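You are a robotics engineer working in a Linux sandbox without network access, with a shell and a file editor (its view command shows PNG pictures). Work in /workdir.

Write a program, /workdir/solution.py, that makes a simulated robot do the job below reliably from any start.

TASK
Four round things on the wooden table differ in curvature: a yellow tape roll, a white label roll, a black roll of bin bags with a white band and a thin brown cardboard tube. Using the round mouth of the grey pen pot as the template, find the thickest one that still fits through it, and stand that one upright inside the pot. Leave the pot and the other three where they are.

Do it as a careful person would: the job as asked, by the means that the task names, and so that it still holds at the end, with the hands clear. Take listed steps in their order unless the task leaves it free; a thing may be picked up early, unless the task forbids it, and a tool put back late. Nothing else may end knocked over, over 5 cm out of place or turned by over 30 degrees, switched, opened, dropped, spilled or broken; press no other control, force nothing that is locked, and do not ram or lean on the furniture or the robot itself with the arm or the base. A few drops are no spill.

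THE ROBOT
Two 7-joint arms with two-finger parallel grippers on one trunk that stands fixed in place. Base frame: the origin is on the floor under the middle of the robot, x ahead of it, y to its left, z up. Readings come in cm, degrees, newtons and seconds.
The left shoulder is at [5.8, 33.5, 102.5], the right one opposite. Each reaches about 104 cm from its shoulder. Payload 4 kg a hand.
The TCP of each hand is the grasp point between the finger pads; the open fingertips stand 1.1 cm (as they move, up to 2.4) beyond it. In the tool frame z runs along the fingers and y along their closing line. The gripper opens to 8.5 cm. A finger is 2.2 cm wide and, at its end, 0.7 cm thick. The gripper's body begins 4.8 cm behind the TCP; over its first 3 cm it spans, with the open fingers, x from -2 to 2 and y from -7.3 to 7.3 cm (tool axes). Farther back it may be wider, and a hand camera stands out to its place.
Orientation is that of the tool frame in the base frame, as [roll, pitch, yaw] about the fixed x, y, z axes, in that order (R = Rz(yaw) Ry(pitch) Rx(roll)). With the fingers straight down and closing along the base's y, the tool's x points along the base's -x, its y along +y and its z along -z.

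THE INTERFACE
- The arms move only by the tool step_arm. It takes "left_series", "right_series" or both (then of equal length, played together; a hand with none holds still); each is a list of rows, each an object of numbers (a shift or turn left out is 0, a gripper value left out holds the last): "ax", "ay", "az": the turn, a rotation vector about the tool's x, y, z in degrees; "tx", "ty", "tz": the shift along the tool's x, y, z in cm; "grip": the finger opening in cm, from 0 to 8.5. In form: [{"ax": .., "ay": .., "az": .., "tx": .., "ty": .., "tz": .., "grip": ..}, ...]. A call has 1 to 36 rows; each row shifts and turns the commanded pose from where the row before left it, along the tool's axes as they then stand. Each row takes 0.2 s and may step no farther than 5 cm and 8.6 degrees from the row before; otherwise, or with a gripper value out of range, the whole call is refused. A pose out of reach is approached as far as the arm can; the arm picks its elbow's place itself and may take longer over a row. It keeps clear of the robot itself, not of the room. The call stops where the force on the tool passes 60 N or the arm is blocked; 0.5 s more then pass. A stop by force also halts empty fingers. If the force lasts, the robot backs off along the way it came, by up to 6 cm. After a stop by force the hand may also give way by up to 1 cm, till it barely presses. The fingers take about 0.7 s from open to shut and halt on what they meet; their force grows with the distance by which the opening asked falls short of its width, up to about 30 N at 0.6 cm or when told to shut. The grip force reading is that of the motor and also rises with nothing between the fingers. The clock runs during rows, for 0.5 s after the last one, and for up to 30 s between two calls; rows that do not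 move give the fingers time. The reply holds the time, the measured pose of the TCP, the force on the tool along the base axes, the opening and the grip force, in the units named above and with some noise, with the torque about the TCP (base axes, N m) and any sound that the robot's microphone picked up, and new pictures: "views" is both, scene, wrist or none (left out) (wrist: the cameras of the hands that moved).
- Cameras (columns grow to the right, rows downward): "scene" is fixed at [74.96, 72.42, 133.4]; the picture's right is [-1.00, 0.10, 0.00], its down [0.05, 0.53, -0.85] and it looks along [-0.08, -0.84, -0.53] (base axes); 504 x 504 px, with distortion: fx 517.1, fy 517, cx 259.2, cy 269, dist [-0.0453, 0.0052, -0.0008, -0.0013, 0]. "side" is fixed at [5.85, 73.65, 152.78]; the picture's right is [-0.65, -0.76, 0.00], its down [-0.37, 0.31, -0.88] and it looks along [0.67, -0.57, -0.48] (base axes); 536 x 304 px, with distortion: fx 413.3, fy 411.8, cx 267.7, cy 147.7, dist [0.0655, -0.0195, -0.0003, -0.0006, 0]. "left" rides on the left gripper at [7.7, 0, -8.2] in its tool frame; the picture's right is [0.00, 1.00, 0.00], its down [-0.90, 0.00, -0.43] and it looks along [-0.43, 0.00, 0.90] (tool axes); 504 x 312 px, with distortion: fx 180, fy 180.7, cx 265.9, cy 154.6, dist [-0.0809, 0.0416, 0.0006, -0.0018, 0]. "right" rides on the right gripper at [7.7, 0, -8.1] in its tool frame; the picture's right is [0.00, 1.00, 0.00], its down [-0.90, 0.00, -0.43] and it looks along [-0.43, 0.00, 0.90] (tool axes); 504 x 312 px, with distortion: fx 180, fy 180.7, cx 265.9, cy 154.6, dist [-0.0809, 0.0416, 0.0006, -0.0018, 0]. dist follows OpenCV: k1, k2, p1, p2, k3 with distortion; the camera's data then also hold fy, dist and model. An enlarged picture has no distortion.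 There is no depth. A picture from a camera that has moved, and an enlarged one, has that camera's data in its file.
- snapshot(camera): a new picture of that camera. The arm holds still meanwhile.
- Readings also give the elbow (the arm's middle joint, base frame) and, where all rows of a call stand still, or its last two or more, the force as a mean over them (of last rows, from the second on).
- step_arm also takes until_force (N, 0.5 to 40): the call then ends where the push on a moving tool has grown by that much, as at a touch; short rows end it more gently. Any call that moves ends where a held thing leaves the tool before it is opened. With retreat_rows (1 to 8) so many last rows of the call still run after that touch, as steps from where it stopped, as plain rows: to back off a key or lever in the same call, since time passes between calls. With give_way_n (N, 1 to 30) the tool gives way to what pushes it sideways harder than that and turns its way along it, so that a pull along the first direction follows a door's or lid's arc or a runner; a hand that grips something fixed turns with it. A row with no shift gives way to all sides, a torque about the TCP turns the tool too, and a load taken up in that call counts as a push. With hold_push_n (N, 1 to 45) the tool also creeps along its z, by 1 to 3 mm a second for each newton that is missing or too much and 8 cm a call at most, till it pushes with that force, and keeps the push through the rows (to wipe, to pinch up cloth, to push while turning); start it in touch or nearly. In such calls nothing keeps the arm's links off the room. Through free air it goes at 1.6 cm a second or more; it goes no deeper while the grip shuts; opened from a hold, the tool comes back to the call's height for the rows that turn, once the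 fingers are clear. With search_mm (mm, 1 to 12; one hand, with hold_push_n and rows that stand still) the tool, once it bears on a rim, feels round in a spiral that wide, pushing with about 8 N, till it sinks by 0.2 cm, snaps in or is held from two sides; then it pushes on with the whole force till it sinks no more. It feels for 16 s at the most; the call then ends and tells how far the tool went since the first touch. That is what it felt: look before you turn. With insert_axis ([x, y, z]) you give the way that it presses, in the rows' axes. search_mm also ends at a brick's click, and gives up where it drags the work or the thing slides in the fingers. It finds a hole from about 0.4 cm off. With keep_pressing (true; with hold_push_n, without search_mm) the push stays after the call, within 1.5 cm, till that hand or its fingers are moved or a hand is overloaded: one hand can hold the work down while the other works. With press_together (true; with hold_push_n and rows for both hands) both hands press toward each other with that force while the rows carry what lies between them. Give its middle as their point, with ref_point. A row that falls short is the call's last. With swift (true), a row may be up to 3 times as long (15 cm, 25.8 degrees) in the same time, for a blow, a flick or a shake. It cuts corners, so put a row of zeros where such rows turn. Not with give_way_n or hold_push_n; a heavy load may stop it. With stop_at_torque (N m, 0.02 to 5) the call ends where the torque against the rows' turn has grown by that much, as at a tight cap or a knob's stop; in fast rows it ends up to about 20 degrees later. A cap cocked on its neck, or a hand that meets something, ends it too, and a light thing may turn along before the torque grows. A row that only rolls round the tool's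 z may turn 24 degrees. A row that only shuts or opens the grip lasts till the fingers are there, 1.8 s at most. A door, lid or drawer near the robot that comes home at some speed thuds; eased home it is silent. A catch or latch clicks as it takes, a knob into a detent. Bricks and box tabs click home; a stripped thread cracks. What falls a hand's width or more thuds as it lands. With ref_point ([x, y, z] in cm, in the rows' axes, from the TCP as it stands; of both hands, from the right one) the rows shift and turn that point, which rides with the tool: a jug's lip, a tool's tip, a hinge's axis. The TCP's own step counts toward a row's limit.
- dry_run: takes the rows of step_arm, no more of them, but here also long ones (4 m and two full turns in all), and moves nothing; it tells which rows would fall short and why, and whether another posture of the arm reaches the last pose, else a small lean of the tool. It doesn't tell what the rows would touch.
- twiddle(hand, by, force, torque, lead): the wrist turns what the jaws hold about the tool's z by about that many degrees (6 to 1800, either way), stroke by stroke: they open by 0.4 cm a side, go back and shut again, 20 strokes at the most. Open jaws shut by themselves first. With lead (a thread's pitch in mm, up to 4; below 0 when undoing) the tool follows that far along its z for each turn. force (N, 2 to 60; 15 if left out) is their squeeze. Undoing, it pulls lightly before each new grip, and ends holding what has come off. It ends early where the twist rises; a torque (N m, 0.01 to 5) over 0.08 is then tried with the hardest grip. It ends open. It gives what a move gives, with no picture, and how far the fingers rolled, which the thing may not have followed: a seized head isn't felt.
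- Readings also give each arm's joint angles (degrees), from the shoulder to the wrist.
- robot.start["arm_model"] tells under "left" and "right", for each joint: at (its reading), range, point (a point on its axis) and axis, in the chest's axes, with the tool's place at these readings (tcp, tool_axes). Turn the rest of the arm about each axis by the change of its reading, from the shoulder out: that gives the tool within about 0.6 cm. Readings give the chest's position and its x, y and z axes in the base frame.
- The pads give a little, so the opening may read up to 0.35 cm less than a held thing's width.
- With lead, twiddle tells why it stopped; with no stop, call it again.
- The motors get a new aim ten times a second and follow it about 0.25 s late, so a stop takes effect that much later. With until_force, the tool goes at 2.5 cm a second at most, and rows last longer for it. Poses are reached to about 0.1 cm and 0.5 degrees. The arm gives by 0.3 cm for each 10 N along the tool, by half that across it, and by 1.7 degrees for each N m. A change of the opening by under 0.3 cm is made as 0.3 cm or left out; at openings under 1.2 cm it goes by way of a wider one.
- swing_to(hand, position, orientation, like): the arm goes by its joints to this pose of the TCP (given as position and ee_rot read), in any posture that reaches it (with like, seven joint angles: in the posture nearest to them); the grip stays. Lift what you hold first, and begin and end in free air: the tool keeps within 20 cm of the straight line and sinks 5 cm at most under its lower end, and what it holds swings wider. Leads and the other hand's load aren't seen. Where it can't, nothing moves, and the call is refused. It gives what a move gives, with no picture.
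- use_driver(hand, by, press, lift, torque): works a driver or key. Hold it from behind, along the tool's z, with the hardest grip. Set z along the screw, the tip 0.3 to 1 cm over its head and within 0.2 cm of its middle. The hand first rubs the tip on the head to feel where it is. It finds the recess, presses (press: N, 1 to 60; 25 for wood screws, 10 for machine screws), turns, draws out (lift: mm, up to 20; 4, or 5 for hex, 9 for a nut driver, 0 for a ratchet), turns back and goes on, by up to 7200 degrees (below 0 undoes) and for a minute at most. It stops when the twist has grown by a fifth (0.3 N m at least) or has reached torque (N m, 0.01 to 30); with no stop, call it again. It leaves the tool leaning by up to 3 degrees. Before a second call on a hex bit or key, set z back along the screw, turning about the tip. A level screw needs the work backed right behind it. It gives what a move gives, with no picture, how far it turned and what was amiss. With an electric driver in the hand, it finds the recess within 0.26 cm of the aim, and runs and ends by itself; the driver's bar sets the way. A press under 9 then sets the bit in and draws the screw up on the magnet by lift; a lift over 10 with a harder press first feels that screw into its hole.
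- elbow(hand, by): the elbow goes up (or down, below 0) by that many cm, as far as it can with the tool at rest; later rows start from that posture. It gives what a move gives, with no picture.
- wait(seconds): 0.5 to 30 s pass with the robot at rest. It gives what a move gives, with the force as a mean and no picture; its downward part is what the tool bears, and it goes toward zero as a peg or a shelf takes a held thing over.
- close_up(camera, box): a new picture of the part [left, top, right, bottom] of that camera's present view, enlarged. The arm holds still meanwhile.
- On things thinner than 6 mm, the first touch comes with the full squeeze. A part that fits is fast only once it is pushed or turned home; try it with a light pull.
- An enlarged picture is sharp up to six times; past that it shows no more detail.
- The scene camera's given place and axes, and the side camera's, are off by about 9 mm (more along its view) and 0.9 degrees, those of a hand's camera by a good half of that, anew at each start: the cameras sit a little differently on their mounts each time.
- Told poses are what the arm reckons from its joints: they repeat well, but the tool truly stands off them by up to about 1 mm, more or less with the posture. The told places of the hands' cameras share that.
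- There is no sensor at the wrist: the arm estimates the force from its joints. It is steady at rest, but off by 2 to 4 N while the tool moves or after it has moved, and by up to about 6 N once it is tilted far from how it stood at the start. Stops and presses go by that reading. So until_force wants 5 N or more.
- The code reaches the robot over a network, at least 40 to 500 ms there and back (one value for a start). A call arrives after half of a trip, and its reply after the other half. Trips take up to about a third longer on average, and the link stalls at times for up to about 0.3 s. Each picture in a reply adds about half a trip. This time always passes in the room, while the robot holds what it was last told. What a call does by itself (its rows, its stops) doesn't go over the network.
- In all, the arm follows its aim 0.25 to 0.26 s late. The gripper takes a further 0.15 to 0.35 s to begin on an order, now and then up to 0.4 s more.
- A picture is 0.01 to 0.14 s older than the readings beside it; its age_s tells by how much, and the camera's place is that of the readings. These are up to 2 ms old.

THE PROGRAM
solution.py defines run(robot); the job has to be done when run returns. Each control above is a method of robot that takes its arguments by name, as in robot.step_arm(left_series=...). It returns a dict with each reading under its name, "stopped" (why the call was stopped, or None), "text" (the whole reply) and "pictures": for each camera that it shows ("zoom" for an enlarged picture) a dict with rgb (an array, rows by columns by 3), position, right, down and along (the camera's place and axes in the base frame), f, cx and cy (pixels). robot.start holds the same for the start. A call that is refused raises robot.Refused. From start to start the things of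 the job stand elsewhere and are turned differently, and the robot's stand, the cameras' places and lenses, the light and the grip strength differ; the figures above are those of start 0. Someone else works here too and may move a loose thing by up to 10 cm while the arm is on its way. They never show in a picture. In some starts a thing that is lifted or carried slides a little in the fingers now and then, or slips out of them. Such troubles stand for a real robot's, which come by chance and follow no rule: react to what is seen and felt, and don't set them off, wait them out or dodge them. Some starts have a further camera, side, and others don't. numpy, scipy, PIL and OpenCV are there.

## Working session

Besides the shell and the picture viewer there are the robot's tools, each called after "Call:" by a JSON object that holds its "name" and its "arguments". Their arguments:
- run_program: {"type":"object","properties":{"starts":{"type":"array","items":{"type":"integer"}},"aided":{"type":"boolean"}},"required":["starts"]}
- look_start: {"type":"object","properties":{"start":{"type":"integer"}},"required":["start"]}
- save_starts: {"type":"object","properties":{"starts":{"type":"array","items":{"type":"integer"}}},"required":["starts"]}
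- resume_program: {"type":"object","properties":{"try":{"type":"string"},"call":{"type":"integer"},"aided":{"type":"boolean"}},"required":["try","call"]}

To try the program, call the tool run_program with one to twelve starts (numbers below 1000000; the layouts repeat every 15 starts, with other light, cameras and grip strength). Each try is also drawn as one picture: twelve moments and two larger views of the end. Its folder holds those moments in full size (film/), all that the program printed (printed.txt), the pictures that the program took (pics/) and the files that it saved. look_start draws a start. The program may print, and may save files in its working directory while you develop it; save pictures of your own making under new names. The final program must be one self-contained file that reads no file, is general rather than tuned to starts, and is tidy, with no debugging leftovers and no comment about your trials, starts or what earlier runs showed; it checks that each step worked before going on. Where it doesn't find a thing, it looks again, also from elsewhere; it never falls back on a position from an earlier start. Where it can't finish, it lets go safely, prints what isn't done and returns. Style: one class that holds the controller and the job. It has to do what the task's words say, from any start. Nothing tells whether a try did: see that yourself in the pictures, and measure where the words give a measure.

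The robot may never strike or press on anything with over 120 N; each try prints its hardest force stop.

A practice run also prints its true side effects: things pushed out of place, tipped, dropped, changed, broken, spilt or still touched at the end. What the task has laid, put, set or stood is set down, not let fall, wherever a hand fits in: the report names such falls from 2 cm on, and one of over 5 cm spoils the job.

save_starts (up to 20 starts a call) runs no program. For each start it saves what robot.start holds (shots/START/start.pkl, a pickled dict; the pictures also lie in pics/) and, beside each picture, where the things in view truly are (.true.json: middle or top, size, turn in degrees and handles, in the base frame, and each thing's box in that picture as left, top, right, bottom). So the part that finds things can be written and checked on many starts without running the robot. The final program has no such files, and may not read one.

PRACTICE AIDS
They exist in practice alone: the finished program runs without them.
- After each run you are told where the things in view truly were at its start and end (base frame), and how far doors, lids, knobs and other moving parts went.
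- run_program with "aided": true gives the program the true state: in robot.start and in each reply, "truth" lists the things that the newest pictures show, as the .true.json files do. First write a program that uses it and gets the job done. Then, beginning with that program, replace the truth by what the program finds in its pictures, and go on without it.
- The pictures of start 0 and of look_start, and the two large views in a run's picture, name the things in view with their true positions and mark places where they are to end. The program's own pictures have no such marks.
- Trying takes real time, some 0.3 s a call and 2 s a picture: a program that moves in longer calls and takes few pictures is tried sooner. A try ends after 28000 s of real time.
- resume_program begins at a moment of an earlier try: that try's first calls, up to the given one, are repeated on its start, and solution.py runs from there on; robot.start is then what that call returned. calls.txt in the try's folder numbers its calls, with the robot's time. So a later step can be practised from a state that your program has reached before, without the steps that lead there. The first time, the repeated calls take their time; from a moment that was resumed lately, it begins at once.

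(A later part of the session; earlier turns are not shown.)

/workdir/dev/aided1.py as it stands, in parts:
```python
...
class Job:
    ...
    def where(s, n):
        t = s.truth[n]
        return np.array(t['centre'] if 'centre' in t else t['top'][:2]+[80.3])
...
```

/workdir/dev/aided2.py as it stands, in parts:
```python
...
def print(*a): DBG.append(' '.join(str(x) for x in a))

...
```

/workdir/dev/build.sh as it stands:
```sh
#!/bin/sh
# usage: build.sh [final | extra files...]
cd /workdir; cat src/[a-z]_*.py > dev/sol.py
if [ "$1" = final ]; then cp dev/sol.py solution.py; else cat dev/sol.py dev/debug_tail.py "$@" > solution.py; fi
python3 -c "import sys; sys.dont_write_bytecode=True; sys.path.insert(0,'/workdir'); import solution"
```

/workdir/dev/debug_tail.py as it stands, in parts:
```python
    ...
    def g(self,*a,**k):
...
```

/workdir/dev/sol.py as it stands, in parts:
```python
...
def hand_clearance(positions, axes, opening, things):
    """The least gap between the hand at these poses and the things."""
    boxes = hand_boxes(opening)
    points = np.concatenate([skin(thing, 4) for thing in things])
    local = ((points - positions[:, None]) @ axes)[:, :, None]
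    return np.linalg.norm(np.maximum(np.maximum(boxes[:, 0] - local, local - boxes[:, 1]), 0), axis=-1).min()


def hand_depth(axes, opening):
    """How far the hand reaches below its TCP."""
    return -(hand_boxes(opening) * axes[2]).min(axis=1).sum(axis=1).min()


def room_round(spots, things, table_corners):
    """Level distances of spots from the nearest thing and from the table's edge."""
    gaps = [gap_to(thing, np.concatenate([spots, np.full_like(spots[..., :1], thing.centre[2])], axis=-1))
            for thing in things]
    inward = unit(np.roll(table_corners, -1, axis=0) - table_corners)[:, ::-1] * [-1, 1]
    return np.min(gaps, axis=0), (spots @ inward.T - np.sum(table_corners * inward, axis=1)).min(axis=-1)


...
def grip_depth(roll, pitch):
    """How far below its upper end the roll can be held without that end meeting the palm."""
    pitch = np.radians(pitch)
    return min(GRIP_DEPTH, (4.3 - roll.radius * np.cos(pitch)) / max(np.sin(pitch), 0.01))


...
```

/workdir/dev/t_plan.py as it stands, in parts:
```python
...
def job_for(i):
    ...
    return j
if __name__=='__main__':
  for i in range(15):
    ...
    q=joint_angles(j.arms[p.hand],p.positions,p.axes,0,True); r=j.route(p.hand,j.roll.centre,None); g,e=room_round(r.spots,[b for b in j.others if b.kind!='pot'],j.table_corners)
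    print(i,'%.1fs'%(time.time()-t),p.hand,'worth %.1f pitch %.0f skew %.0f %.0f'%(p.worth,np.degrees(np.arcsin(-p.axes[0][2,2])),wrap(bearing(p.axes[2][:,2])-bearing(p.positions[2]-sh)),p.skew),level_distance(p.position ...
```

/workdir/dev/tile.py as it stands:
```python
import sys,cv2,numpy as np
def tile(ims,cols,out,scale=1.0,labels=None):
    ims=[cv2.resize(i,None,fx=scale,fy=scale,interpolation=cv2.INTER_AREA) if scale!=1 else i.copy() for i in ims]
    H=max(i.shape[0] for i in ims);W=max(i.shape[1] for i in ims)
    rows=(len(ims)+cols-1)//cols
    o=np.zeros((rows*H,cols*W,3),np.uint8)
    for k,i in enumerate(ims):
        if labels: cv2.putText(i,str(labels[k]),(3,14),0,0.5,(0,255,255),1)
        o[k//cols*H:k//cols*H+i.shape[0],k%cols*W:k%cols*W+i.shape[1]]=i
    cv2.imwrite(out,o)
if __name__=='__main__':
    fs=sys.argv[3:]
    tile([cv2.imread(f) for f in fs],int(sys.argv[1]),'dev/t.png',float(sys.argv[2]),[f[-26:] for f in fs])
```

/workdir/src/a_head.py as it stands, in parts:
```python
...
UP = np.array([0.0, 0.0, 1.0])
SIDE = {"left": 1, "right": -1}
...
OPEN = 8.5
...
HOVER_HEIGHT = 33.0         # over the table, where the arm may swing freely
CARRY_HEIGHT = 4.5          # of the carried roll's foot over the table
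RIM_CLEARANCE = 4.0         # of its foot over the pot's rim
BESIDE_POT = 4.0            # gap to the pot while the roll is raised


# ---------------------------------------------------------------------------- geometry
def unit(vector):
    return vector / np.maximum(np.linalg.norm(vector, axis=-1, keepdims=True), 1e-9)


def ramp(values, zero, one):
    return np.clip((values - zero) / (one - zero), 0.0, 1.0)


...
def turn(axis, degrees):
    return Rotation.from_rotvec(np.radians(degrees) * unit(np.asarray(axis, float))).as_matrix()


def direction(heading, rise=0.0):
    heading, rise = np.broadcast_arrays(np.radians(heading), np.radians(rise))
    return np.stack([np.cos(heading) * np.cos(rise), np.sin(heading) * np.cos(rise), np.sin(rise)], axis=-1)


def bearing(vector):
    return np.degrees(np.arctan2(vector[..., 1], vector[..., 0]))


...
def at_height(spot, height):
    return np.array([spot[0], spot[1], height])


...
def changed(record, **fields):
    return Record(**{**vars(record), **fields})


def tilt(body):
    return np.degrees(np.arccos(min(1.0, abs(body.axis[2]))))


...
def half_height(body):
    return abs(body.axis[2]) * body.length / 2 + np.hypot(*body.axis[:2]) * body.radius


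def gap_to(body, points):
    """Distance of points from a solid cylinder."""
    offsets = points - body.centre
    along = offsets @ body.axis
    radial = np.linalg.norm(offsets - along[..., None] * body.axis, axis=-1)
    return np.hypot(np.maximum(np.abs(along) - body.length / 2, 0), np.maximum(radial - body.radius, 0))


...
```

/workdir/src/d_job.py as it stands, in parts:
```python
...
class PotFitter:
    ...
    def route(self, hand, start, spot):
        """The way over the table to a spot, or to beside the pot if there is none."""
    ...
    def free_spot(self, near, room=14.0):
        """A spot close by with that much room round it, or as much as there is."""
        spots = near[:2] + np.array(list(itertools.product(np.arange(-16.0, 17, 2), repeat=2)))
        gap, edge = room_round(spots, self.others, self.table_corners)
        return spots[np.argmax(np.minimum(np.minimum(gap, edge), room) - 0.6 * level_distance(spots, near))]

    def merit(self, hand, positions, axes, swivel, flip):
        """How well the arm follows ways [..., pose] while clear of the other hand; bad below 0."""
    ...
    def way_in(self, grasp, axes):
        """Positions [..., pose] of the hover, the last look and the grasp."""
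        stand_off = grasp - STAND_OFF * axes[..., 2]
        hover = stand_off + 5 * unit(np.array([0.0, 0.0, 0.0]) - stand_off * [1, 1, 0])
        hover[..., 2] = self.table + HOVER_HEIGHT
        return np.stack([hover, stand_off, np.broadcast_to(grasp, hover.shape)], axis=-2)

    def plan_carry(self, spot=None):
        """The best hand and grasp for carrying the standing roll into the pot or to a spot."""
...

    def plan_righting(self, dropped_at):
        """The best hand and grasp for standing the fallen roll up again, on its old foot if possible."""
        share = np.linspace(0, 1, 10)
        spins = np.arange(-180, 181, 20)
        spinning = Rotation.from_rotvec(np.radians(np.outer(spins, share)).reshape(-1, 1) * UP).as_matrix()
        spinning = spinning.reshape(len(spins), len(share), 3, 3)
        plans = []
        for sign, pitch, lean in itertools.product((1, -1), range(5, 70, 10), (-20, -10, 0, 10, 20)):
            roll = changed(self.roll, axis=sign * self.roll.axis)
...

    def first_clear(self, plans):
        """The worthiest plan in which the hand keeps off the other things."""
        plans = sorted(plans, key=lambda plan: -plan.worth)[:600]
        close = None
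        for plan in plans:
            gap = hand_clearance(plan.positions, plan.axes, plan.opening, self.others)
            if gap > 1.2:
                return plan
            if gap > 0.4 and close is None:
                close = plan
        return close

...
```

```bash
cd /workdir && for s in 120 126 128 129 133; do echo == $s; grep -m1 -B8 "^> plan_righting" runs/009_start$s/dbg.txt | grep -E "^<|plan_r" | cut -c1-200; done; for s in 121 124 131; do echo == $s; grep -A32 "^> plan_righting" runs/009_start$s/dbg.txt | grep -v "^> " | cut -c1-230; done; python3 - <<'EOF'
import cv2,sys
sys.path.insert(0,'/workdir/dev')
from tile import tile
L=[120,126,128,129,133,131]
tile([cv2.imread(f'/workdir/runs/009_start{s}/film.png')[600:,640:] for s in L],2,'/workdir/dev/t.png',1,L)
EOF
```

```text
== 120
< confirm <bags [104.45  20.48  78.03] tilt 90.0 head 53> agree [0.66 0.68 0.67 0.68] TRUE ([104.5, 20.4, 78.0], 90)
< confirm <pot [91.38 16.49 80.4 ] tilt 0.0 head 70> agree [0.99 0.93] TRUE ([91.5, 16.5, 80.3], 0)
> plan_righting [91.57 16.52 89.29]
== 126
< confirm <bags [87.74 14.59 77.84] tilt 90.0 head 23> agree [0.86 0.82 0.86 0.83] TRUE ([87.6, 14.6, 78.0], 90)
< confirm None agree [0. 0.] TRUE None
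< confirm <tape [110.11  -8.77  77.66] tilt 0.0 head -169> agree [0.78 0.82] TRUE None
< confirm <pot [ 86.07 -16.12  80.18] tilt 0.0 head 36> agree [0.84 1.  ] TRUE ([85.9, -16.2, 80.3], 0)
> plan_righting [ 86.01 -16.19  89.02]
== 128
< confirm <bags [88.56 -5.01 77.86] tilt 90.0 head 74> agree [0.84 0.96 0.85 0.95] TRUE ([88.2, -5.2, 78.0], 90)
< confirm <pot [ 85.59 -26.3   80.13] tilt 0.0 head 57> agree [0.93 0.99] TRUE ([85.3, -26.4, 80.3], 0)
> plan_righting [ 85.59 -26.29  88.98]
== 129
< confirm <bags [87.69 -2.84 78.08] tilt 90.0 head 38> agree [0.83 0.97 0.71 0.97] TRUE ([87.6, -2.9, 78.0], 90)
< confirm <pot [ 69.29 -10.48  80.42] tilt 0.0 head 60> agree [0.85 1.  ] TRUE ([69.2, -10.4, 80.3], 0)
> plan_righting [ 69.32 -10.37  89.32]
== 133
< confirm <bags [ 93.9  -21.64  78.42] tilt 90.0 head 68> agree [0.77 0.86 0.76 0.86] TRUE ([93.9, -21.6, 78.0], 90)
< confirm <pot [ 89.72 -39.92  80.77] tilt 0.0 head 75> agree [0.74 0.97] TRUE ([89.7, -39.7, 80.3], 0)
> plan_righting [ 89.62 -39.47  89.77]
== 121
< plan_righting <plan right worth 14.2 grasp [ 67.4 -10.2  79.4] z [ 0.51 -0.12 -0.85] end z [ 0.87 -0.27 -0.42] swivel 25 flip True spot [70.06869079 -8.69637359] skew None> 
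  #74 swing_to right t=106.0 [57.36, -8.24, 108.66] q=[9, 28, -47, 80, -128, -72, -37] F=[0.3, -1.6, 0.1] w=8.52  
  #75 step_arm right t=107.6 [57.36, -8.24, 108.66] q=[9, 28, -47, 80, -128, -72, -37] F=[0.2, -1.8, 0.1] w=7.4  
< confirm <bags [72.09 -8.71 78.21] tilt 90.0 head 23> agree [0.8  0.97 0.84 0.95] TRUE ([72.0, -8.8, 78.0], 90)
  #79 step_arm right t=111.7 [62.36, -8.86, 87.8] q=[13, 44, -36, 94, -109, -50, -58] F=[0.9, -1.9, -0.1] w=7.4  
< confirm <bags [72.07 -8.72 78.19] tilt 90.0 head 23> agree [0.77 0.85 0.83 0.84] TRUE ([72.0, -8.8, 78.0], 90)
  #83 step_arm right t=116.1 [67.42, -10.33, 79.47] q=[13, 54, -30, 88, -101, -44, -62] F=[1.1, -0.8, 0.2] w=7.4  
< confirm <bags [72.08 -8.7  78.21] tilt 90.0 head 23> agree [0.86 0.52 0.86 0.53] TRUE ([72.0, -8.8, 78.0], 90)
  #86 step_arm right t=118.9 [67.42, -10.34, 79.45] q=[13, 54, -30, 89, -101, -44, -62] F=[0.7, -0.7, 0.6] w=5.16  
  #87 step_arm right t=120.7 [67.47, -10.31, 83.98] q=[11, 51, -34, 87, -105, -48, -56] F=[1.3, -1.1, -2.7] w=5.16  
  #88 step_arm right t=128.7 [70.38, -9.47, 94.81] q=[20, 56, -41, 66, -99, -82, 60] F=[1.0, -1.1, -1.2] w=5.16  
  #89 step_arm right t=132.2 [68.87, -8.41, 94.42] q=[21, 51, -35, 97, -70, -74, 47] F=[1.7, -2.7, -2.4] w=5.16  
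< watch_held None <bags [70.32 -8.8  89.64] tilt 0.5 head 116> in tool [-3.7  -0.05  3.37] agree 0.82 TRUE ([70.3, -8.9, 89.5], 1)
  #92 step_arm right t=135.7 [68.69, -8.31, 89.86] q=[23, 55, -32, 98, -67, -74, 42] F=[0.5, -3.3, 3.8] w=5.16  
< watch_held None <bags [70.06 -8.68 85.04] tilt 0.5 head -8> in tool [-3.76 -0.03  3.33] agree 0.74 TRUE ([70.1, -8.8, 85.0], 0)
< lower True 
  #95 step_arm right t=140.5 [68.69, -8.31, 89.87] q=[23, 55, -32, 98, -67, -74, 42] F=[1.2, -2.7, -0.3] w=8.52  
  #96 step_arm right t=143.1 [60.0, -5.65, 93.74] q=[29, 49, -37, 105, -76, -81, 39] F=[0.9, -2.1, 0.9] w=8.52  
  #97 step_arm right t=145.4 [55.05, -5.17, 108.69] q=[29, 31, -43, 102, -91, -83, 56] F=[1.5, -1.7, 0.7] w=8.52  
  #98 swing_to right t=152.8 [47.02, -30.03, 120.03] q=[-13, -16, 1, 110, -33, 48, 48] F=[2.0, -0.4, 1.1] w=8.52  
== 124
< plan_righting <plan right worth 11.4 grasp [ 65.9 -13.   79.4] z [ 0.52 -0.03 -0.85] end z [ 0.9  -0.12 -0.42] swivel 25 flip True spot [ 68.19163149 -10.76684935] skew None> 
  #73 swing_to right t=118.7 [55.82, -11.65, 108.62] q=[-7, 23, -58, 90, -130, -63, -27] F=[2.7, 2.3, 1.3] w=8.51  
  #74 step_arm right t=120.2 [55.82, -11.65, 108.65] q=[-7, 23, -58, 90, -130, -63, -27] F=[2.7, 2.4, 1.1] w=7.33  
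< confirm <bags [ 70.22 -10.81  78.21] tilt 90.0 head 33> agree [0.77 0.97 0.71 0.95] TRUE ([70.3, -10.9, 78.0], 90)
  #78 step_arm right t=125.6 [60.73, -12.58, 87.85] q=[3, 41, -41, 104, -102, -43, -54] F=[1.0, 2.1, 1.0] w=7.33  
< confirm <bags [ 70.21 -10.83  78.2 ] tilt 90.0 head 33> agree [0.77 0.84 0.79 0.84] TRUE ([70.3, -10.9, 78.0], 90)
  #82 step_arm right t=130.9 [65.96, -13.06, 79.49] q=[4, 52, -35, 98, -90, -39, -61] F=[1.5, 1.0, 3.0] w=7.33  
< confirm <bags [ 70.19 -10.82  78.21] tilt 90.0 head 33> agree [0.83 0.65 0.83 0.63] TRUE ([70.3, -10.9, 78.0], 90)
  #85 step_arm right t=134.6 [65.94, -13.05, 79.51] q=[4, 52, -35, 98, -90, -39, -61] F=[1.7, 1.6, 2.7] w=5.21  
  #86 step_arm right t=136.5 [65.89, -13.1, 84.02] q=[3, 48, -38, 97, -98, -41, -52] F=[1.7, 0.6, -0.8] w=5.21  
  #87 step_arm right t=144.6 [68.53, -11.42, 94.86] q=[13, 51, -47, 81, -94, -76, 58] F=[1.9, 2.2, -0.9] w=5.21  
  #88 step_arm right t=148.2 [66.9, -10.58, 94.39] q=[12, 48, -40, 110, -58, -70, 43] F=[1.6, 3.1, 0.2] w=5.21  
< watch_held None <bags [ 68.35 -10.68  89.55] tilt 0.3 head 103> in tool [-3.78 -0.07  3.36] agree 0.77 TRUE ([68.5, -10.8, 89.5], 0)
  #91 step_arm right t=152.9 [66.83, -10.68, 89.9] q=[13, 54, -38, 111, -53, -74, 38] F=[2.4, 3.4, 1.7] w=5.21 stopped in row 10 (right hand): the force on the tool changed by as much as 
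< watch_held None <bags [ 68.3  -10.77  85.06] tilt 0.3 head 149> in tool [-3.78 -0.07  3.36] agree 0.74 TRUE ([68.4, -10.9, 84.9], 0)
< lower True 
  #94 step_arm right t=157.9 [66.82, -10.69, 89.9] q=[13, 54, -38, 111, -53, -74, 38] F=[2.3, 3.2, 2.5] w=8.51  
  #95 step_arm right t=160.7 [57.7, -9.51, 94.16] q=[19, 45, -43, 122, -64, -81, 33] F=[2.5, 2.3, 1.6] w=8.51  
  #96 step_arm right t=163.2 [52.9, -8.71, 108.63] q=[14, 24, -54, 117, -85, -74, 54] F=[2.3, 0.9, 3.1] w=8.51  
  #97 swing_to right t=170.4 [47.01, -30.03, 120.06] q=[-12, -16, 1, 110, -33, 48, 48] F=[0.1, 2.2, 2.6] w=8.51  
== 131
< plan_righting <plan right worth -21.3 grasp [ 74.1 -24.2  79.4] z [ 0.36  0.66 -0.66] end z [ 0.65  0.27 -0.71] swivel -25 flip True spot [ 78.09455597 -24.22363947] skew None> 
  #254 swing_to right t=362.3 [65.99, -28.85, 108.69] q=[4, 34, 38, 77, 111, -85, 77] F=[-1.3, -1.1, -1.2] w=8.51  
  #255 step_arm right t=363.6 [65.99, -28.83, 108.69] q=[4, 34, 38, 77, 111, -85, 77] F=[-1.3, -1.1, -1.2] w=7.44  
< confirm <bags [ 78.34 -20.01  78.22] tilt 90.0 head 43> agree [0.63 0.97 0.81 0.95] TRUE ([78.5, -20.0, 78.0], 90)
  #259 step_arm right t=367.8 [70.62, -30.9, 85.92] q=[-2, 56, 32, 81, 98, -75, 100] F=[-1.8, -2.5, -0.5] w=7.44  
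< confirm <bags [ 78.33 -19.96  78.22] tilt 90.0 head 43> agree [0.67 0.68 0.76 0.7 ] TRUE ([78.5, -20.0, 78.0], 90)
  #263 step_arm right t=371.9 [74.13, -24.35, 79.29] q=[3, 63, 28, 76, 93, -68, 99] F=[-1.2, -2.4, -1.5] w=7.44  
< confirm <bags [ 78.26 -19.87  78.27] tilt 90.0 head 44> agree [0.78 0.22 0.78 0.2 ] TRUE ([78.5, -20.0, 78.0], 90)
  #266 step_arm right t=374.8 [74.2, -24.38, 79.35] q=[3, 63, 28, 76, 93, -68, 99] F=[-1.3, -2.4, -1.4] w=5.22  
  #267 step_arm right t=376.4 [74.23, -24.37, 83.92] q=[3, 59, 29, 76, 96, -69, 95] F=[-0.8, -2.3, -4.7] w=5.22  
  #268 step_arm right t=378.2 [73.81, -23.92, 84.64] q=[8, 56, 32, 82, 94, -65, 90] F=[-1.5, -1.9, -2.4] w=0.0 stopped in row 5 (right hand): the held thing left the tool; the commanded  
! right_roll RuntimeError('the roll slipped out of the fingers')
  #269 step_arm right t=380.0 [73.82, -23.9, 84.62] q=[8, 56, 32, 82, 94, -65, 90] F=[-1.7, -1.9, -2.0] w=8.51  
  #270 step_arm right t=382.7 [69.82, -29.93, 91.7] q=[3, 47, 34, 85, 102, -71, 89] F=[-0.5, -1.9, -1.6] w=8.51  
  #271 step_arm right t=385.1 [65.32, -27.8, 108.66] q=[9, 30, 40, 82, 114, -78, 71] F=[-0.7, -2.5, -1.7] w=8.51  
  #272 swing_to right t=393.9 [47.04, -30.02, 120.04] q=[-10, -16, 3, 110, -32, 48, 47] F=[-2.5, -1.5, -1.8] w=8.51  
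< confirm <bags [ 77.31 -19.18  78.27] tilt 90.0 head 38> agree [0.72 0.98 0.8  0.97] TRUE ([77.5, -19.3, 78.0], 90)
< confirm <pot [ 60.03 -26.39  80.55] tilt 0.0 head 19> agree [0.9 1. ] TRUE ([60.2, -26.4, 80.3], 0)
< plan_righting <plan right worth 5.8 grasp [ 73.7 -22.6  79.4] z [ 0.14  0.51 -0.85] end z [ 0.86  0.29 -0.42] swivel -25 flip True spot [ 77.71889905 -24.57210439] skew None> 
  #281 swing_to right t=411.4 [67.62, -25.84, 108.64] q=[5, 40, 32, 52, 129, -94, 52] F=[-1.6, -1.3, 0.4] w=8.51  
  #282 step_arm right t=412.6 [67.62, -25.84, 108.74] q=[5, 40, 32, 52, 129, -94, 52] F=[-1.4, -1.1, 0.4] w=7.4  
< confirm <bags [ 77.38 -19.26  78.24] tilt 90.0 head 39> agree [0.65 0.96 0.83 0.96] TRUE ([77.5, -19.3, 78.0], 90)
  #286 step_arm right t=416.7 [72.44, -27.78, 87.86] q=[3, 56, 29, 60, 122, -77, 68] F=[-1.8, -0.9, 0.0] w=7.4  
< confirm <bags [ 77.47 -19.34  78.06] tilt 89.9 head 38> agree [0.63 0.88 0.84 0.9 ] TRUE ([77.5, -19.3, 78.0], 90)
  #290 step_arm right t=420.8 [73.9, -22.65, 79.19] q=[6, 64, 27, 61, 118, -68, 69] F=[-0.7, -2.1, 0.0] w=7.4  
< confirm <bags [ 77.37 -19.2   78.25] tilt 90.0 head 40> agree [0.8  0.72 0.82 0.74] TRUE ([77.5, -19.3, 78.0], 90)
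  #293 step_arm right t=423.7 [73.9, -22.68, 79.25] q=[6, 64, 27, 61, 118, -68, 69] F=[-0.7, -2.0, -0.1] w=5.22  
  #294 step_arm right t=425.3 [73.85, -22.76, 83.44] q=[7, 60, 28, 59, 120, -72, 66] F=[-0.7, -0.8, -0.3] w=4.11 stopped in row 5 (right hand): the held thing left the tool; the commanded  
! lift RuntimeError('the roll slipped out of the fingers')
! right_roll RuntimeError('the roll slipped out of the fingers')
  #295 step_arm right t=427.1 [73.86, -22.75, 83.46] q=[7, 60, 28, 60, 120, -72, 66] F=[-0.7, -0.7, -0.2] w=8.47  
  #296 step_arm right t=429.8 [72.49, -27.82, 91.93] q=[2, 54, 30, 57, 124, -81, 64] F=[-1.2, -0.9, -0.7] w=8.47  
  #297 step_arm right t=432.2 [67.77, -26.02, 108.8] q=[4, 41, 32, 51, 128, -94, 52] F=[-0.1, -0.9, -1.7] w=8.47  
  #298 swing_to right t=442.3 [46.97, -29.97, 120.03] q=[-10, -16, 3, 110, -32, 48, 47] F=[-1.5, -1.6, -1.1] w=8.47  
< confirm <bags [ 76.47 -18.39  78.27] tilt 90.0 head 42> agree [0.64 0.98 0.8  0.98] TRUE ([76.7, -18.5, 78.0], 90)
< confirm <pot [ 60.07 -26.4   80.55] tilt 0.0 head 9> agree [0.9 1. ] TRUE ([60.2, -26.4, 80.3], 0)
< plan_righting <plan right worth 9.4 grasp [ 72.5 -22.5  79.4] z [ 0.24  0.59 -0.77] end z [ 0.76  0.31 -0.57] swivel -25 flip True spot [ 78.50502314 -24.54759279] skew None> 
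  #307 swing_to right t=459.1 [65.5, -26.58, 108.7] q=[6, 35, 37, 68, 120, -89, 67] F=[-1.0, -1.7, -0.5] w=8.47  
  #308 step_arm right t=460.3 [65.51, -26.57, 108.69] q=[6, 35, 37, 68, 120, -89, 67] F=[-0.9, -1.8, -0.5] w=7.47  
< confirm <bags [ 76.62 -18.63  77.92] tilt 89.5 head 42> agree [0.63 0.97 0.83 0.97] TRUE ([76.7, -18.5, 78.0], 90)
  #312 step_arm right t=464.4 [70.36, -28.84, 86.71] q=[2, 54, 31, 74, 110, -74, 86] F=[-0.6, -1.9, 0.2] w=7.47  
< confirm <bags [ 76.61 -18.6   78.01] tilt 89.7 head 42> agree [0.63 0.81 0.82 0.84] TRUE ([76.7, -18.5, 78.0], 90)
  #316 step_arm right t=468.5 [72.57, -22.69, 79.21] q=[6, 62, 28, 73, 105, -66, 87] F=[-1.5, -1.5, 0.5] w=7.47  
< confirm <bags [ 76.46 -18.44  78.26] tilt 90.0 head 43> agree [0.82 0.24 0.82 0.37] TRUE ([76.7, -18.5, 78.0], 90)
  #319 step_arm right t=471.3 [72.58, -22.68, 79.23] q=[6, 62, 28, 73, 105, -66, 87] F=[-1.8, -1.1, 0.5] w=5.14  
  #320 step_arm right t=472.9 [72.62, -22.71, 83.77] q=[6, 58, 29, 72, 108, -69, 83] F=[-0.5, -1.0, -3.3] w=5.14  
  #321 step_arm right t=480.8 [75.7, -19.64, 94.18] q=[18, 60, 53, 41, 116, -89, -56] F=[-1.0, -0.6, -4.0] w=5.14  
  #322 step_arm right t=487.6 [77.37, -25.06, 95.41] q=[29, 46, 51, 99, 67, -49, -73] F=[-0.6, -2.3, -3.8] w=5.14  
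< watch_held None <bags [ 78.73 -24.42  89.58] tilt 4.4 head -161> in tool [-3.91 -0.08  4.57] agree 0.85 TRUE ([78.8, -24.5, 89.5], 176)
  #325 step_arm right t=489.6 [77.62, -24.99, 95.68] q=[29, 46, 51, 94, 78, -47, -84] F=[-0.6, -1.8, -4.7] w=5.14  
< watch_held None <bags [ 78.54 -24.55  89.7 ] tilt 0.2 head 18> in tool [-3.95 -0.03  4.6 ] agree 0.83 TRUE ([78.6, -24.6, 89.6], 179)
  #328 step_arm right t=493.5 [77.67, -25.03, 91.0] q=[28, 50, 49, 97, 68, -48, -75] F=[-1.7, -1.7, -1.9] w=5.14 stopped in row 10 (right hand): the force on the tool changed by as much as 
< watch_held None <bags [ 78.59 -24.49  85.03] tilt 0.6 head -119> in tool [-3.97 -0.14  4.58] agree 0.85 TRUE ([78.7, -24.6, 85.0], 180)
< lower True 
  #331 step_arm right t=495.6 [77.67, -25.03, 91.0] q=[28, 50, 49, 97, 68, -48, -75] F=[-1.7, -1.7, -1.7] w=8.47  
  #332 step_arm right t=498.2 [70.34, -27.93, 97.33] q=[30, 37, 54, 108, 77, -49, -73] F=[-1.4, -1.8, -1.6] w=8.47  
```

View /workdir/dev/t.png

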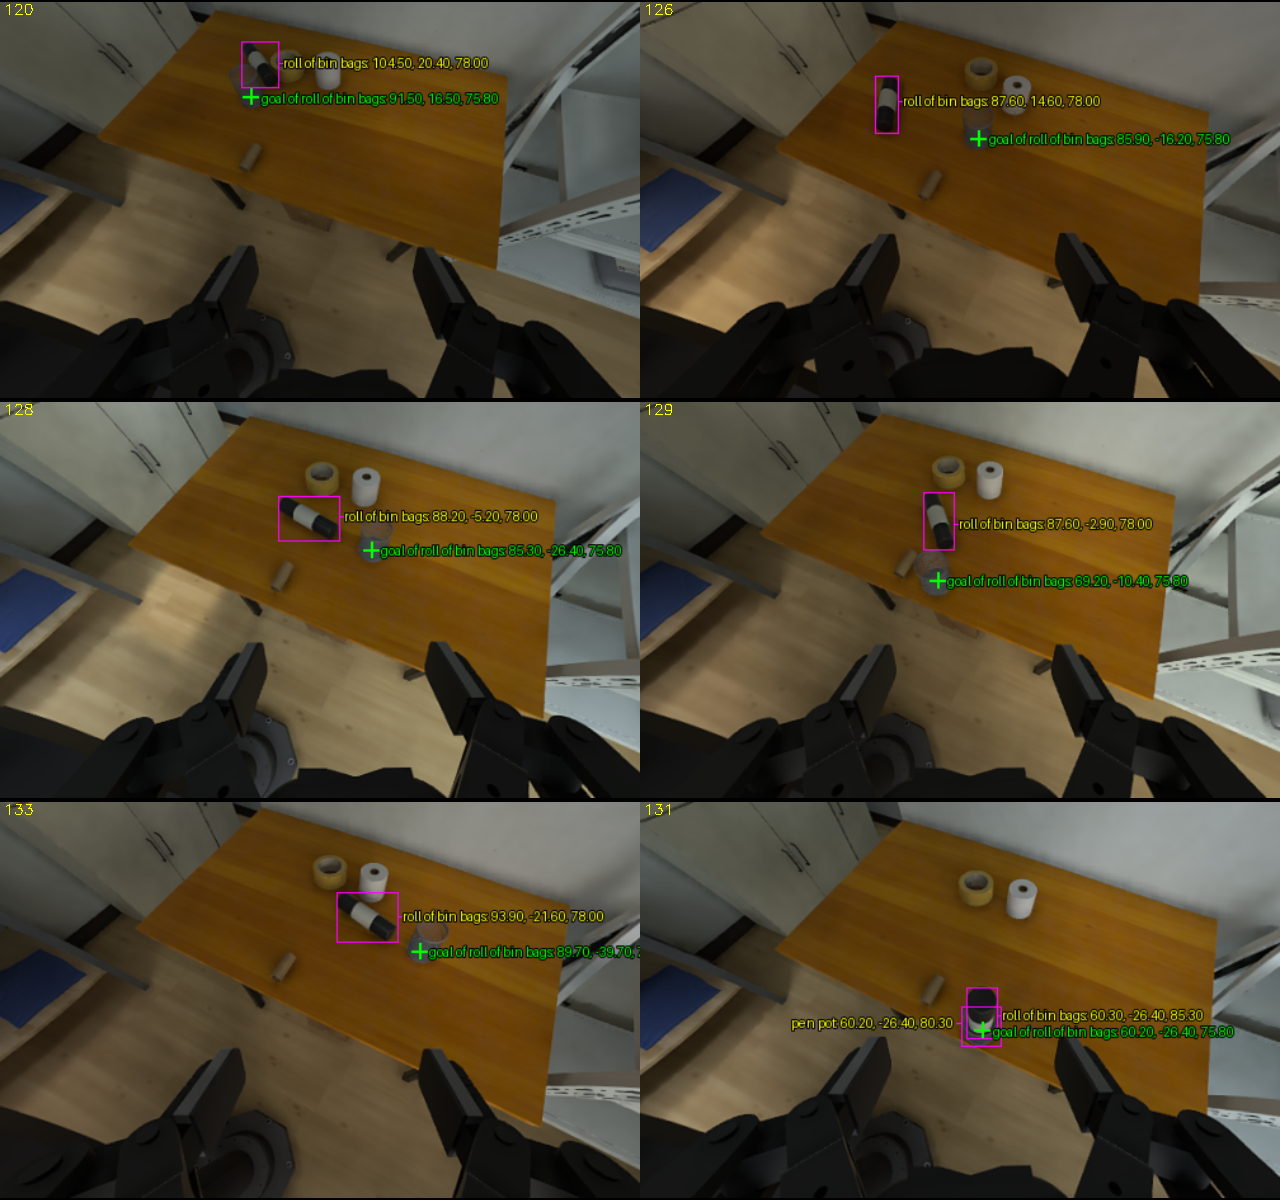

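```bash
cd /workdir && nproc && python3 - <<'EOF'
p='src/d_job.py'; s=open(p).read()
a=s.index('    def plan_righting(self, dropped_at):'); b=s.index('    def first_clear(self, plans):')
new='''    def grasps_from_above(self):
        """The ways in which the fingers can straddle the fallen roll, clear of the table and the things."""
        roll = self.roll
        opening = min(OPEN, 2 * roll.radius + 2.2)
        places = [(0.0, pitch) for pitch in (0, 10, 20, 30)]
        places += [(roll.length / 2 - grip_depth(roll, pitch), pitch) for pitch in (10, 25, 40, 55, 70)]
        for end, (offset, pitch), lean, camera in itertools.product((1, -1), places, (-24, -12, 0, 12, 24), (1, -1)):
            axis = end * roll.axis
            inward = turn(axis, lean) @ unit(axis * axis[2] - UP)
            closing = np.cross(inward, axis)
            axes = turn(closing, -pitch) @ np.column_stack([axis, closing, inward]) * [camera, camera, 1]
            position = roll.centre + offset * axis
            depth = max(hand_depth(axes, width) for width in (opening, 2 * roll.radius))
            shy = max(0.0, self.table + 0.4 + depth - position[2]) / -inward[2]
            position = position - shy * inward
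            way = self.way_in(position, axes)
            if shy < 1.4 and hand_clearance(way, axes, opening, self.others) > 0.4:
                yield Record(way=way, axes=axes, opening=opening, cost=0.15 * abs(lean) + 0.1 * abs(pitch - 20))

    def plan_turning(self, spots, upright):
        """The best hand and grasp for turning the fallen roll and setting it down at one of the spots."""
        roll = self.roll
        share, spins = np.linspace(0, 1, 10), np.arange(-180, 181, 20)
        rise = np.degrees(np.arccos(roll.axis[2])) - (0 if upright else 90)
        turns = np.array([[turn(UP, spin * part) @ turn(np.cross(roll.axis, UP), rise * part) for part in share]
                          for spin in spins] * len(spots))
        goals, spins = np.repeat(spots, len(spins), axis=0), np.tile(spins, len(spots))
        lines = turns @ roll.axis
        centres = np.zeros(lines.shape)
        centres[..., :2] = goals[:, None] + (1 - share[:, None]) ** 2 * (roll.centre[:2] - goals[:, None])
        centres[..., 2] = [self.table + CARRY_HEIGHT + half_height(changed(roll, axis=line)) for line in lines[0]]
        cores = centres[:, :, None] + lines[:, :, None] * np.linspace(-0.45, 0.45, 9)[:, None] * roll.length
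        cores[:, 0] = cores[:, -1] - CARRY_HEIGHT * UP
        gaps = np.min([gap_to(thing, cores) for thing in self.others], axis=(0, 3)) - roll.radius
        cost = 0.03 * np.abs(spins) + 10 * ramp(gaps[:, 0], 7, 0) + 60 * ramp(gaps.min(axis=1), 2, -1)
        plans = []
        for grasp in self.grasps_from_above():
            axes = (turns @ grasp.axes)[:, [0, 0, 0, *range(len(share)), -1, -1, -1]]
            carried = centres + turns @ (grasp.way[-1] - roll.centre)
            way_out = self.way_in(carried[:, -1] - CARRY_HEIGHT * UP, axes[:, -1])[:, ::-1]
            if axes[0, -1, 2, 2] > -0.08 or way_out[0, 0, 2] - hand_depth(axes[0, -1], grasp.opening) < self.table:
                continue
            positions = np.concatenate([np.broadcast_to(grasp.way, way_out.shape), carried, way_out], axis=1)
            for hand, swivel, flip in itertools.product(SIDE, (-25, 0, 25, 50), (False, True)):
                if self.merit(hand, grasp.way, axes[0, :3], swivel, flip) > 0:
                    merits = self.merit(hand, positions, axes, swivel, flip)
                    worth = np.where(merits > 0, merits - cost - grasp.cost - 0.05 * abs(swivel), -np.inf)
                    plans += [Record(hand=hand, positions=positions[i], axes=axes[i], swivel=swivel, flip=flip,
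                                     spot=goals[i], opening=grasp.opening, worth=worth[i])
                              for i in np.argsort(-worth)[:3] if worth[i] > -35]
        return self.first_clear(plans)

    def plan_righting(self):
        """Stand the fallen roll up; where neither arm can, first lay it down closer to the robot."""
        roll = self.roll
        closer = [self.free_spot(arm.shoulder + EASY_REACH * direction(bearing(roll.centre - arm.shoulder)))
                  for arm in self.arms.values()]
        return (self.plan_turning([self.free_spot(roll.centre), *closer], True)
                or self.plan_turning(closer, False))

'''
s=s[:a]+new+s[b:]
s=s.replace('''        hover = stand_off + 5 * unit(np.array([0.0, 0.0, 0.0]) - stand_off * [1, 1, 0])
        hover[..., 2] = self.table + HOVER_HEIGHT
''','''        rise = self.table + HOVER_HEIGHT - stand_off[..., 2:]
        hover = stand_off + rise * (UP - 0.35 * unit(stand_off * [1, 1, 0]))
''')
open(p,'w').write(s)
p='src/a_head.py'; s=open(p).read()
s=s.replace("BESIDE_POT = 4.0            # gap to the pot while the roll is raised\n","BESIDE_POT = 4.0            # gap to the pot while the roll is raised\nEASY_REACH = 70.0           # from a shoulder, where a hand can come from any side\n")
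open(p,'w').write(s)
EOF
dev/build.sh; cat > dev/t_right.py <<'EOF'
import os; os.environ['OMP_NUM_THREADS']='1'; os.environ['OPENBLAS_NUM_THREADS']='1'
from t_plan import *
from multiprocessing import Pool
def one(k):
    i=k%15; rng=np.random.default_rng(k); j=job_for(i); p=j.plan_carry(); end=j.route(p.hand,j.roll.centre,None).spots[-1]
    while 1:
        d=direction(rng.uniform(0,360)); c=at_height(end,78.0)+d*rng.uniform(8,15)+np.cross(d,UP)*rng.normal(0,4)
        pts=c+np.linspace(-9,9,9)[:,None]*d; g,e=room_round(pts[:,:2],j.others,j.table_corners)
        if g.min()>2.7 and e[4]>2: break
    j.things['bags']=changed(j.roll,centre=c,axis=d); out=''; t=time.time(); info=''
    for n in range(3):
        p=j.plan_righting()
        if p is None: out+='N'; break
        T=p.axes[-3]@p.axes[2].T; r=j.roll
        j.things['bags']=r=changed(r,axis=T@r.axis,centre=p.positions[-3]+T@(r.centre-p.positions[2]))
        info+=' [%s %.0f %s %.0f]'%(p.hand,p.worth,r.centre[:2],bearing(r.axis))
        if tilt(r)<5: out+='R' if j.plan_carry() else 'R-'; break
        out+='s'
    return i,out,c[:2].round(),round(float(bearing(d))),'gap %.1f'%(g.min()-2.6),info,round(time.time()-t,1)
if __name__=='__main__':
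    R=Pool(int(os.cpu_count())).map(one,range(int(sys.argv[1])))
    from collections import Counter
    for r in R:
        if r[1] not in('R',): print(*r)
    print(Counter(r[1] for r in R), np.mean([r[-1] for r in R]))
EOF
cd dev && time python3 t_right.py 90
```

```text
2
3 sR [86. 23.] 31 gap 2.6  [left 18 [75.3 26.5] 51] [left 12 [75.3 26.5] 67] 1.3
4 sR [92. -9.] -71 gap 4.2  [left 5 [72.4 16.5] -51] [left 9 [72.4 16.5] 152] 1.0
9 sss [ 91. -13.] -47 gap 5.0  [left 16 [77.6 14.1] -47] [left 22 [77.7 15.2] -47] [left 22 [77.9 16.2] -47] 3.2
11 ssR [ 82. -20.] 46 gap 6.8  [right 21 [ 79.3 -23.4] 46] [right 21 [ 77.7 -23.9] 66] [right 14 [ 77.7 -24.1] -106] 2.7
12 N [93.  9.] 90 gap 5.9  0.9
13 N [ 91. -20.] 94 gap 3.8  0.8
2 ssR [ 86. -27.] -56 gap 4.3  [right 15 [ 81.5 -13.8] -36] [right 19 [ 73.4 -13.9] -16] [right 2 [ 73.4 -13.9] 148] 2.5
5 N [95. 36.] 101 gap 6.7  0.9
6 sss [95.  4.] 32 gap 6.7  [right 15 [72.9  5.6] -8] [left 22 [72.6  6.6] -8] [left 22 [72.9  7.2] -8] 3.7
8 sss [91. -1.] 41 gap 2.9  [right 16 [74.6  9. ] 1] [left 22 [73.8 10. ] 1] [left 22 [74.  10.6] 1] 3.5
9 sss [ 89. -13.] -45 gap 6.4  [left 15 [77.4 15.6] -45] [left 22 [78.  16.5] -45] [left 22 [78.2 17.4] -45] 3.3
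10 sss [89. -4.] 58 gap 3.8  [right 5 [ 71.8 -11.9] 18] [right 21 [ 71.4 -12.2] 18] [right 21 [ 71.2 -12.5] 18] 3.5
13 N [ 99. -40.] -53 gap 0.7  0.7
1 N [92. -8.] -35 gap 1.4  0.6
2 sR [ 85. -10.] 58 gap 7.0  [right 17 [ 72.9 -13.9] 38] [left -3 [ 71.  -12.9] 179] 1.4
4 N [ 93. -13.] -43 gap 1.8  0.5
6 sR [90.  5.] 65 gap 6.1  [right 13 [72.2 10.7] 85] [left 18 [72.5  5.5] -177] 1.5
7 N [ 89. -15.] -7 gap 1.6  0.8
9 sss [83. -1.] 54 gap 2.6  [right -0 [86.2 -8.4] 34] [right 17 [ 82.5 -22.6] 54] [right 22 [ 75.  -27.7] 54] 3.0
11 sR [ 84. -29.] -17 gap 4.2  [right 20 [ 78.2 -29.3] 43] [right 2 [ 78.2 -29.3] -131] 1.4
14 sss [ 83. -13.] 44 gap 4.4  [right 21 [79.9 -9. ] 44] [right 21 [ 78.5 -11.5] 24] [right 22 [79.6 -9.5] 24] 2.9
1 sR [94. -5.] -34 gap 1.6  [left 13 [74.2 19.1] -54] [left 10 [74.7 19. ] 66] 1.2
5 sss [101.  23.] -10 gap 1.7  [left 7 [75.7 26. ] -10] [left 21 [67.5 20.1] -10] [left 21 [67.  20.7] -10] 2.8
8 N [ 94. -21.] -24 gap 0.6  0.4
9 sss [87.  1.] 80 gap 8.4  [right 15 [86.2 -8.4] 80] [right 16 [ 82.5 -22.6] 40] [right 21 [ 75.  -27.7] 60] 3.1
10 N [88. -0.] 83 gap 6.4  0.9
13 sss [ 92. -15.] 75 gap 5.3  [right -6 [ 74.1 -20.9] -5] [right 22 [ 74.5 -20.8] -5] [right 22 [ 74.8 -22. ] -5] 3.4
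5 N [104.  23.] 17 gap 0.2  0.6
6 N [98. -3.] 37 gap 0.1  0.2
11 sR [ 84. -22.] 14 gap 3.6  [right 21 [ 77.6 -25.2] 54] [right 11 [ 77.9 -25.4] 174] 1.4
14 sR [ 82. -29.] -38 gap 0.8  [right 12 [ 87.9 -31.2] -98] [right 14 [ 86.  -37.5] -72] 1.5
1 N [ 91. -11.] -100 gap 2.0  0.5
4 sR [89. -8.] -29 gap 0.7  [left 12 [72.4 16.5] -49] [left 6 [72.4 16.5] 151] 0.9
7 N [ 95. -16.] -1 gap 1.8  0.8
10 sR [97. -5.] 16 gap 0.1  [right 9 [ 72.7 -12.5] 56] [left 9 [ 72.7 -12.5] 67] 1.1
11 sR [ 79. -28.] -15 gap 3.6  [right 20 [ 78.1 -28.4] 45] [right 5 [ 78.1 -28.5] 131] 1.3
13 sR [ 89. -15.] 74 gap 8.5  [right 12 [ 74.  -22.4] -26] [right 9 [ 74.  -22.4] 61] 1.3
Counter({'R': 53, 'N': 13, 'sR': 12, 'sss': 10, 'ssR': 2}) 1.0344444444444443
real	0m52.709s
user	1m42.430s
sys	0m0.959s
```

```bash
cd /workdir && python3 - <<'EOF'
p='src/d_job.py'; s=open(p).read()
s=s.replace('''60 * ramp(gaps.min(axis=1), 2, -1)
''','''60 * ramp(gaps.min(axis=1), 2, -1)
        if not upright:
            cost += 20 * np.abs(lines[:, -1, 0] + 0.4)   # crosswise, with its head nearer, it is easiest to right
''')
open(p,'w').write(s)
EOF
dev/build.sh; cd dev && time python3 t_right.py 150 | grep -v " sR "
```

```text
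12 N [93.  9.] 90 gap 5.9  0.9
13 N [ 91. -20.] 94 gap 3.8  0.9
5 N [95. 36.] 101 gap 6.7  0.9
13 N [ 99. -40.] -53 gap 0.7  0.6
1 N [92. -8.] -35 gap 1.4  0.7
4 N [ 93. -13.] -43 gap 1.8  0.5
7 N [ 89. -15.] -7 gap 1.6  0.8
8 N [ 94. -21.] -24 gap 0.6  0.4
9 ssR [87.  1.] 80 gap 8.4  [right 3 [86.2 -8.4] 80] [right 11 [ 82.5 -22.6] 100] [right 17 [ 82.5 -22.6] -104] 2.4
10 N [88. -0.] 83 gap 6.4  0.9
5 N [104.  23.] 17 gap 0.2  0.6
6 N [98. -3.] 37 gap 0.1  0.2
1 N [ 91. -11.] -100 gap 2.0  0.5
7 N [ 95. -16.] -1 gap 1.8  0.8
6 N [92.  2.] 55 gap 3.9  0.9
7 N [ 87. -20.] -62 gap 0.5  0.5
10 N [ 93. -17.] -64 gap 1.3  0.5
13 N [103. -35.] -25 gap 2.6  0.8
0 N [96. -1.] -53 gap 1.1  0.6
4 N [ 90. -14.] -77 gap 2.5  0.6
7 ssR [ 95. -14.] -14 gap 5.3  [right -18 [69.5 -9.6] 6] [right 5 [67.8 -9.8] 126] [right 19 [67.8 -9.8] 61] 3.0
4 N [ 91. -11.] -83 gap 3.9  0.6
5 N [95. 36.] 80 gap 7.5  0.9
7 ssR [ 94. -14.] -14 gap 5.0  [right -17 [69.4 -9.8] 6] [right 6 [67.7 -9.9] 126] [right 19 [67.7 -9.9] 63] 3.1
Counter({'R': 85, 'sR': 41, 'N': 21, 'ssR': 3}) 0.8779999999999999
real	1m14.665s
user	2m26.411s
sys	0m1.643s
```

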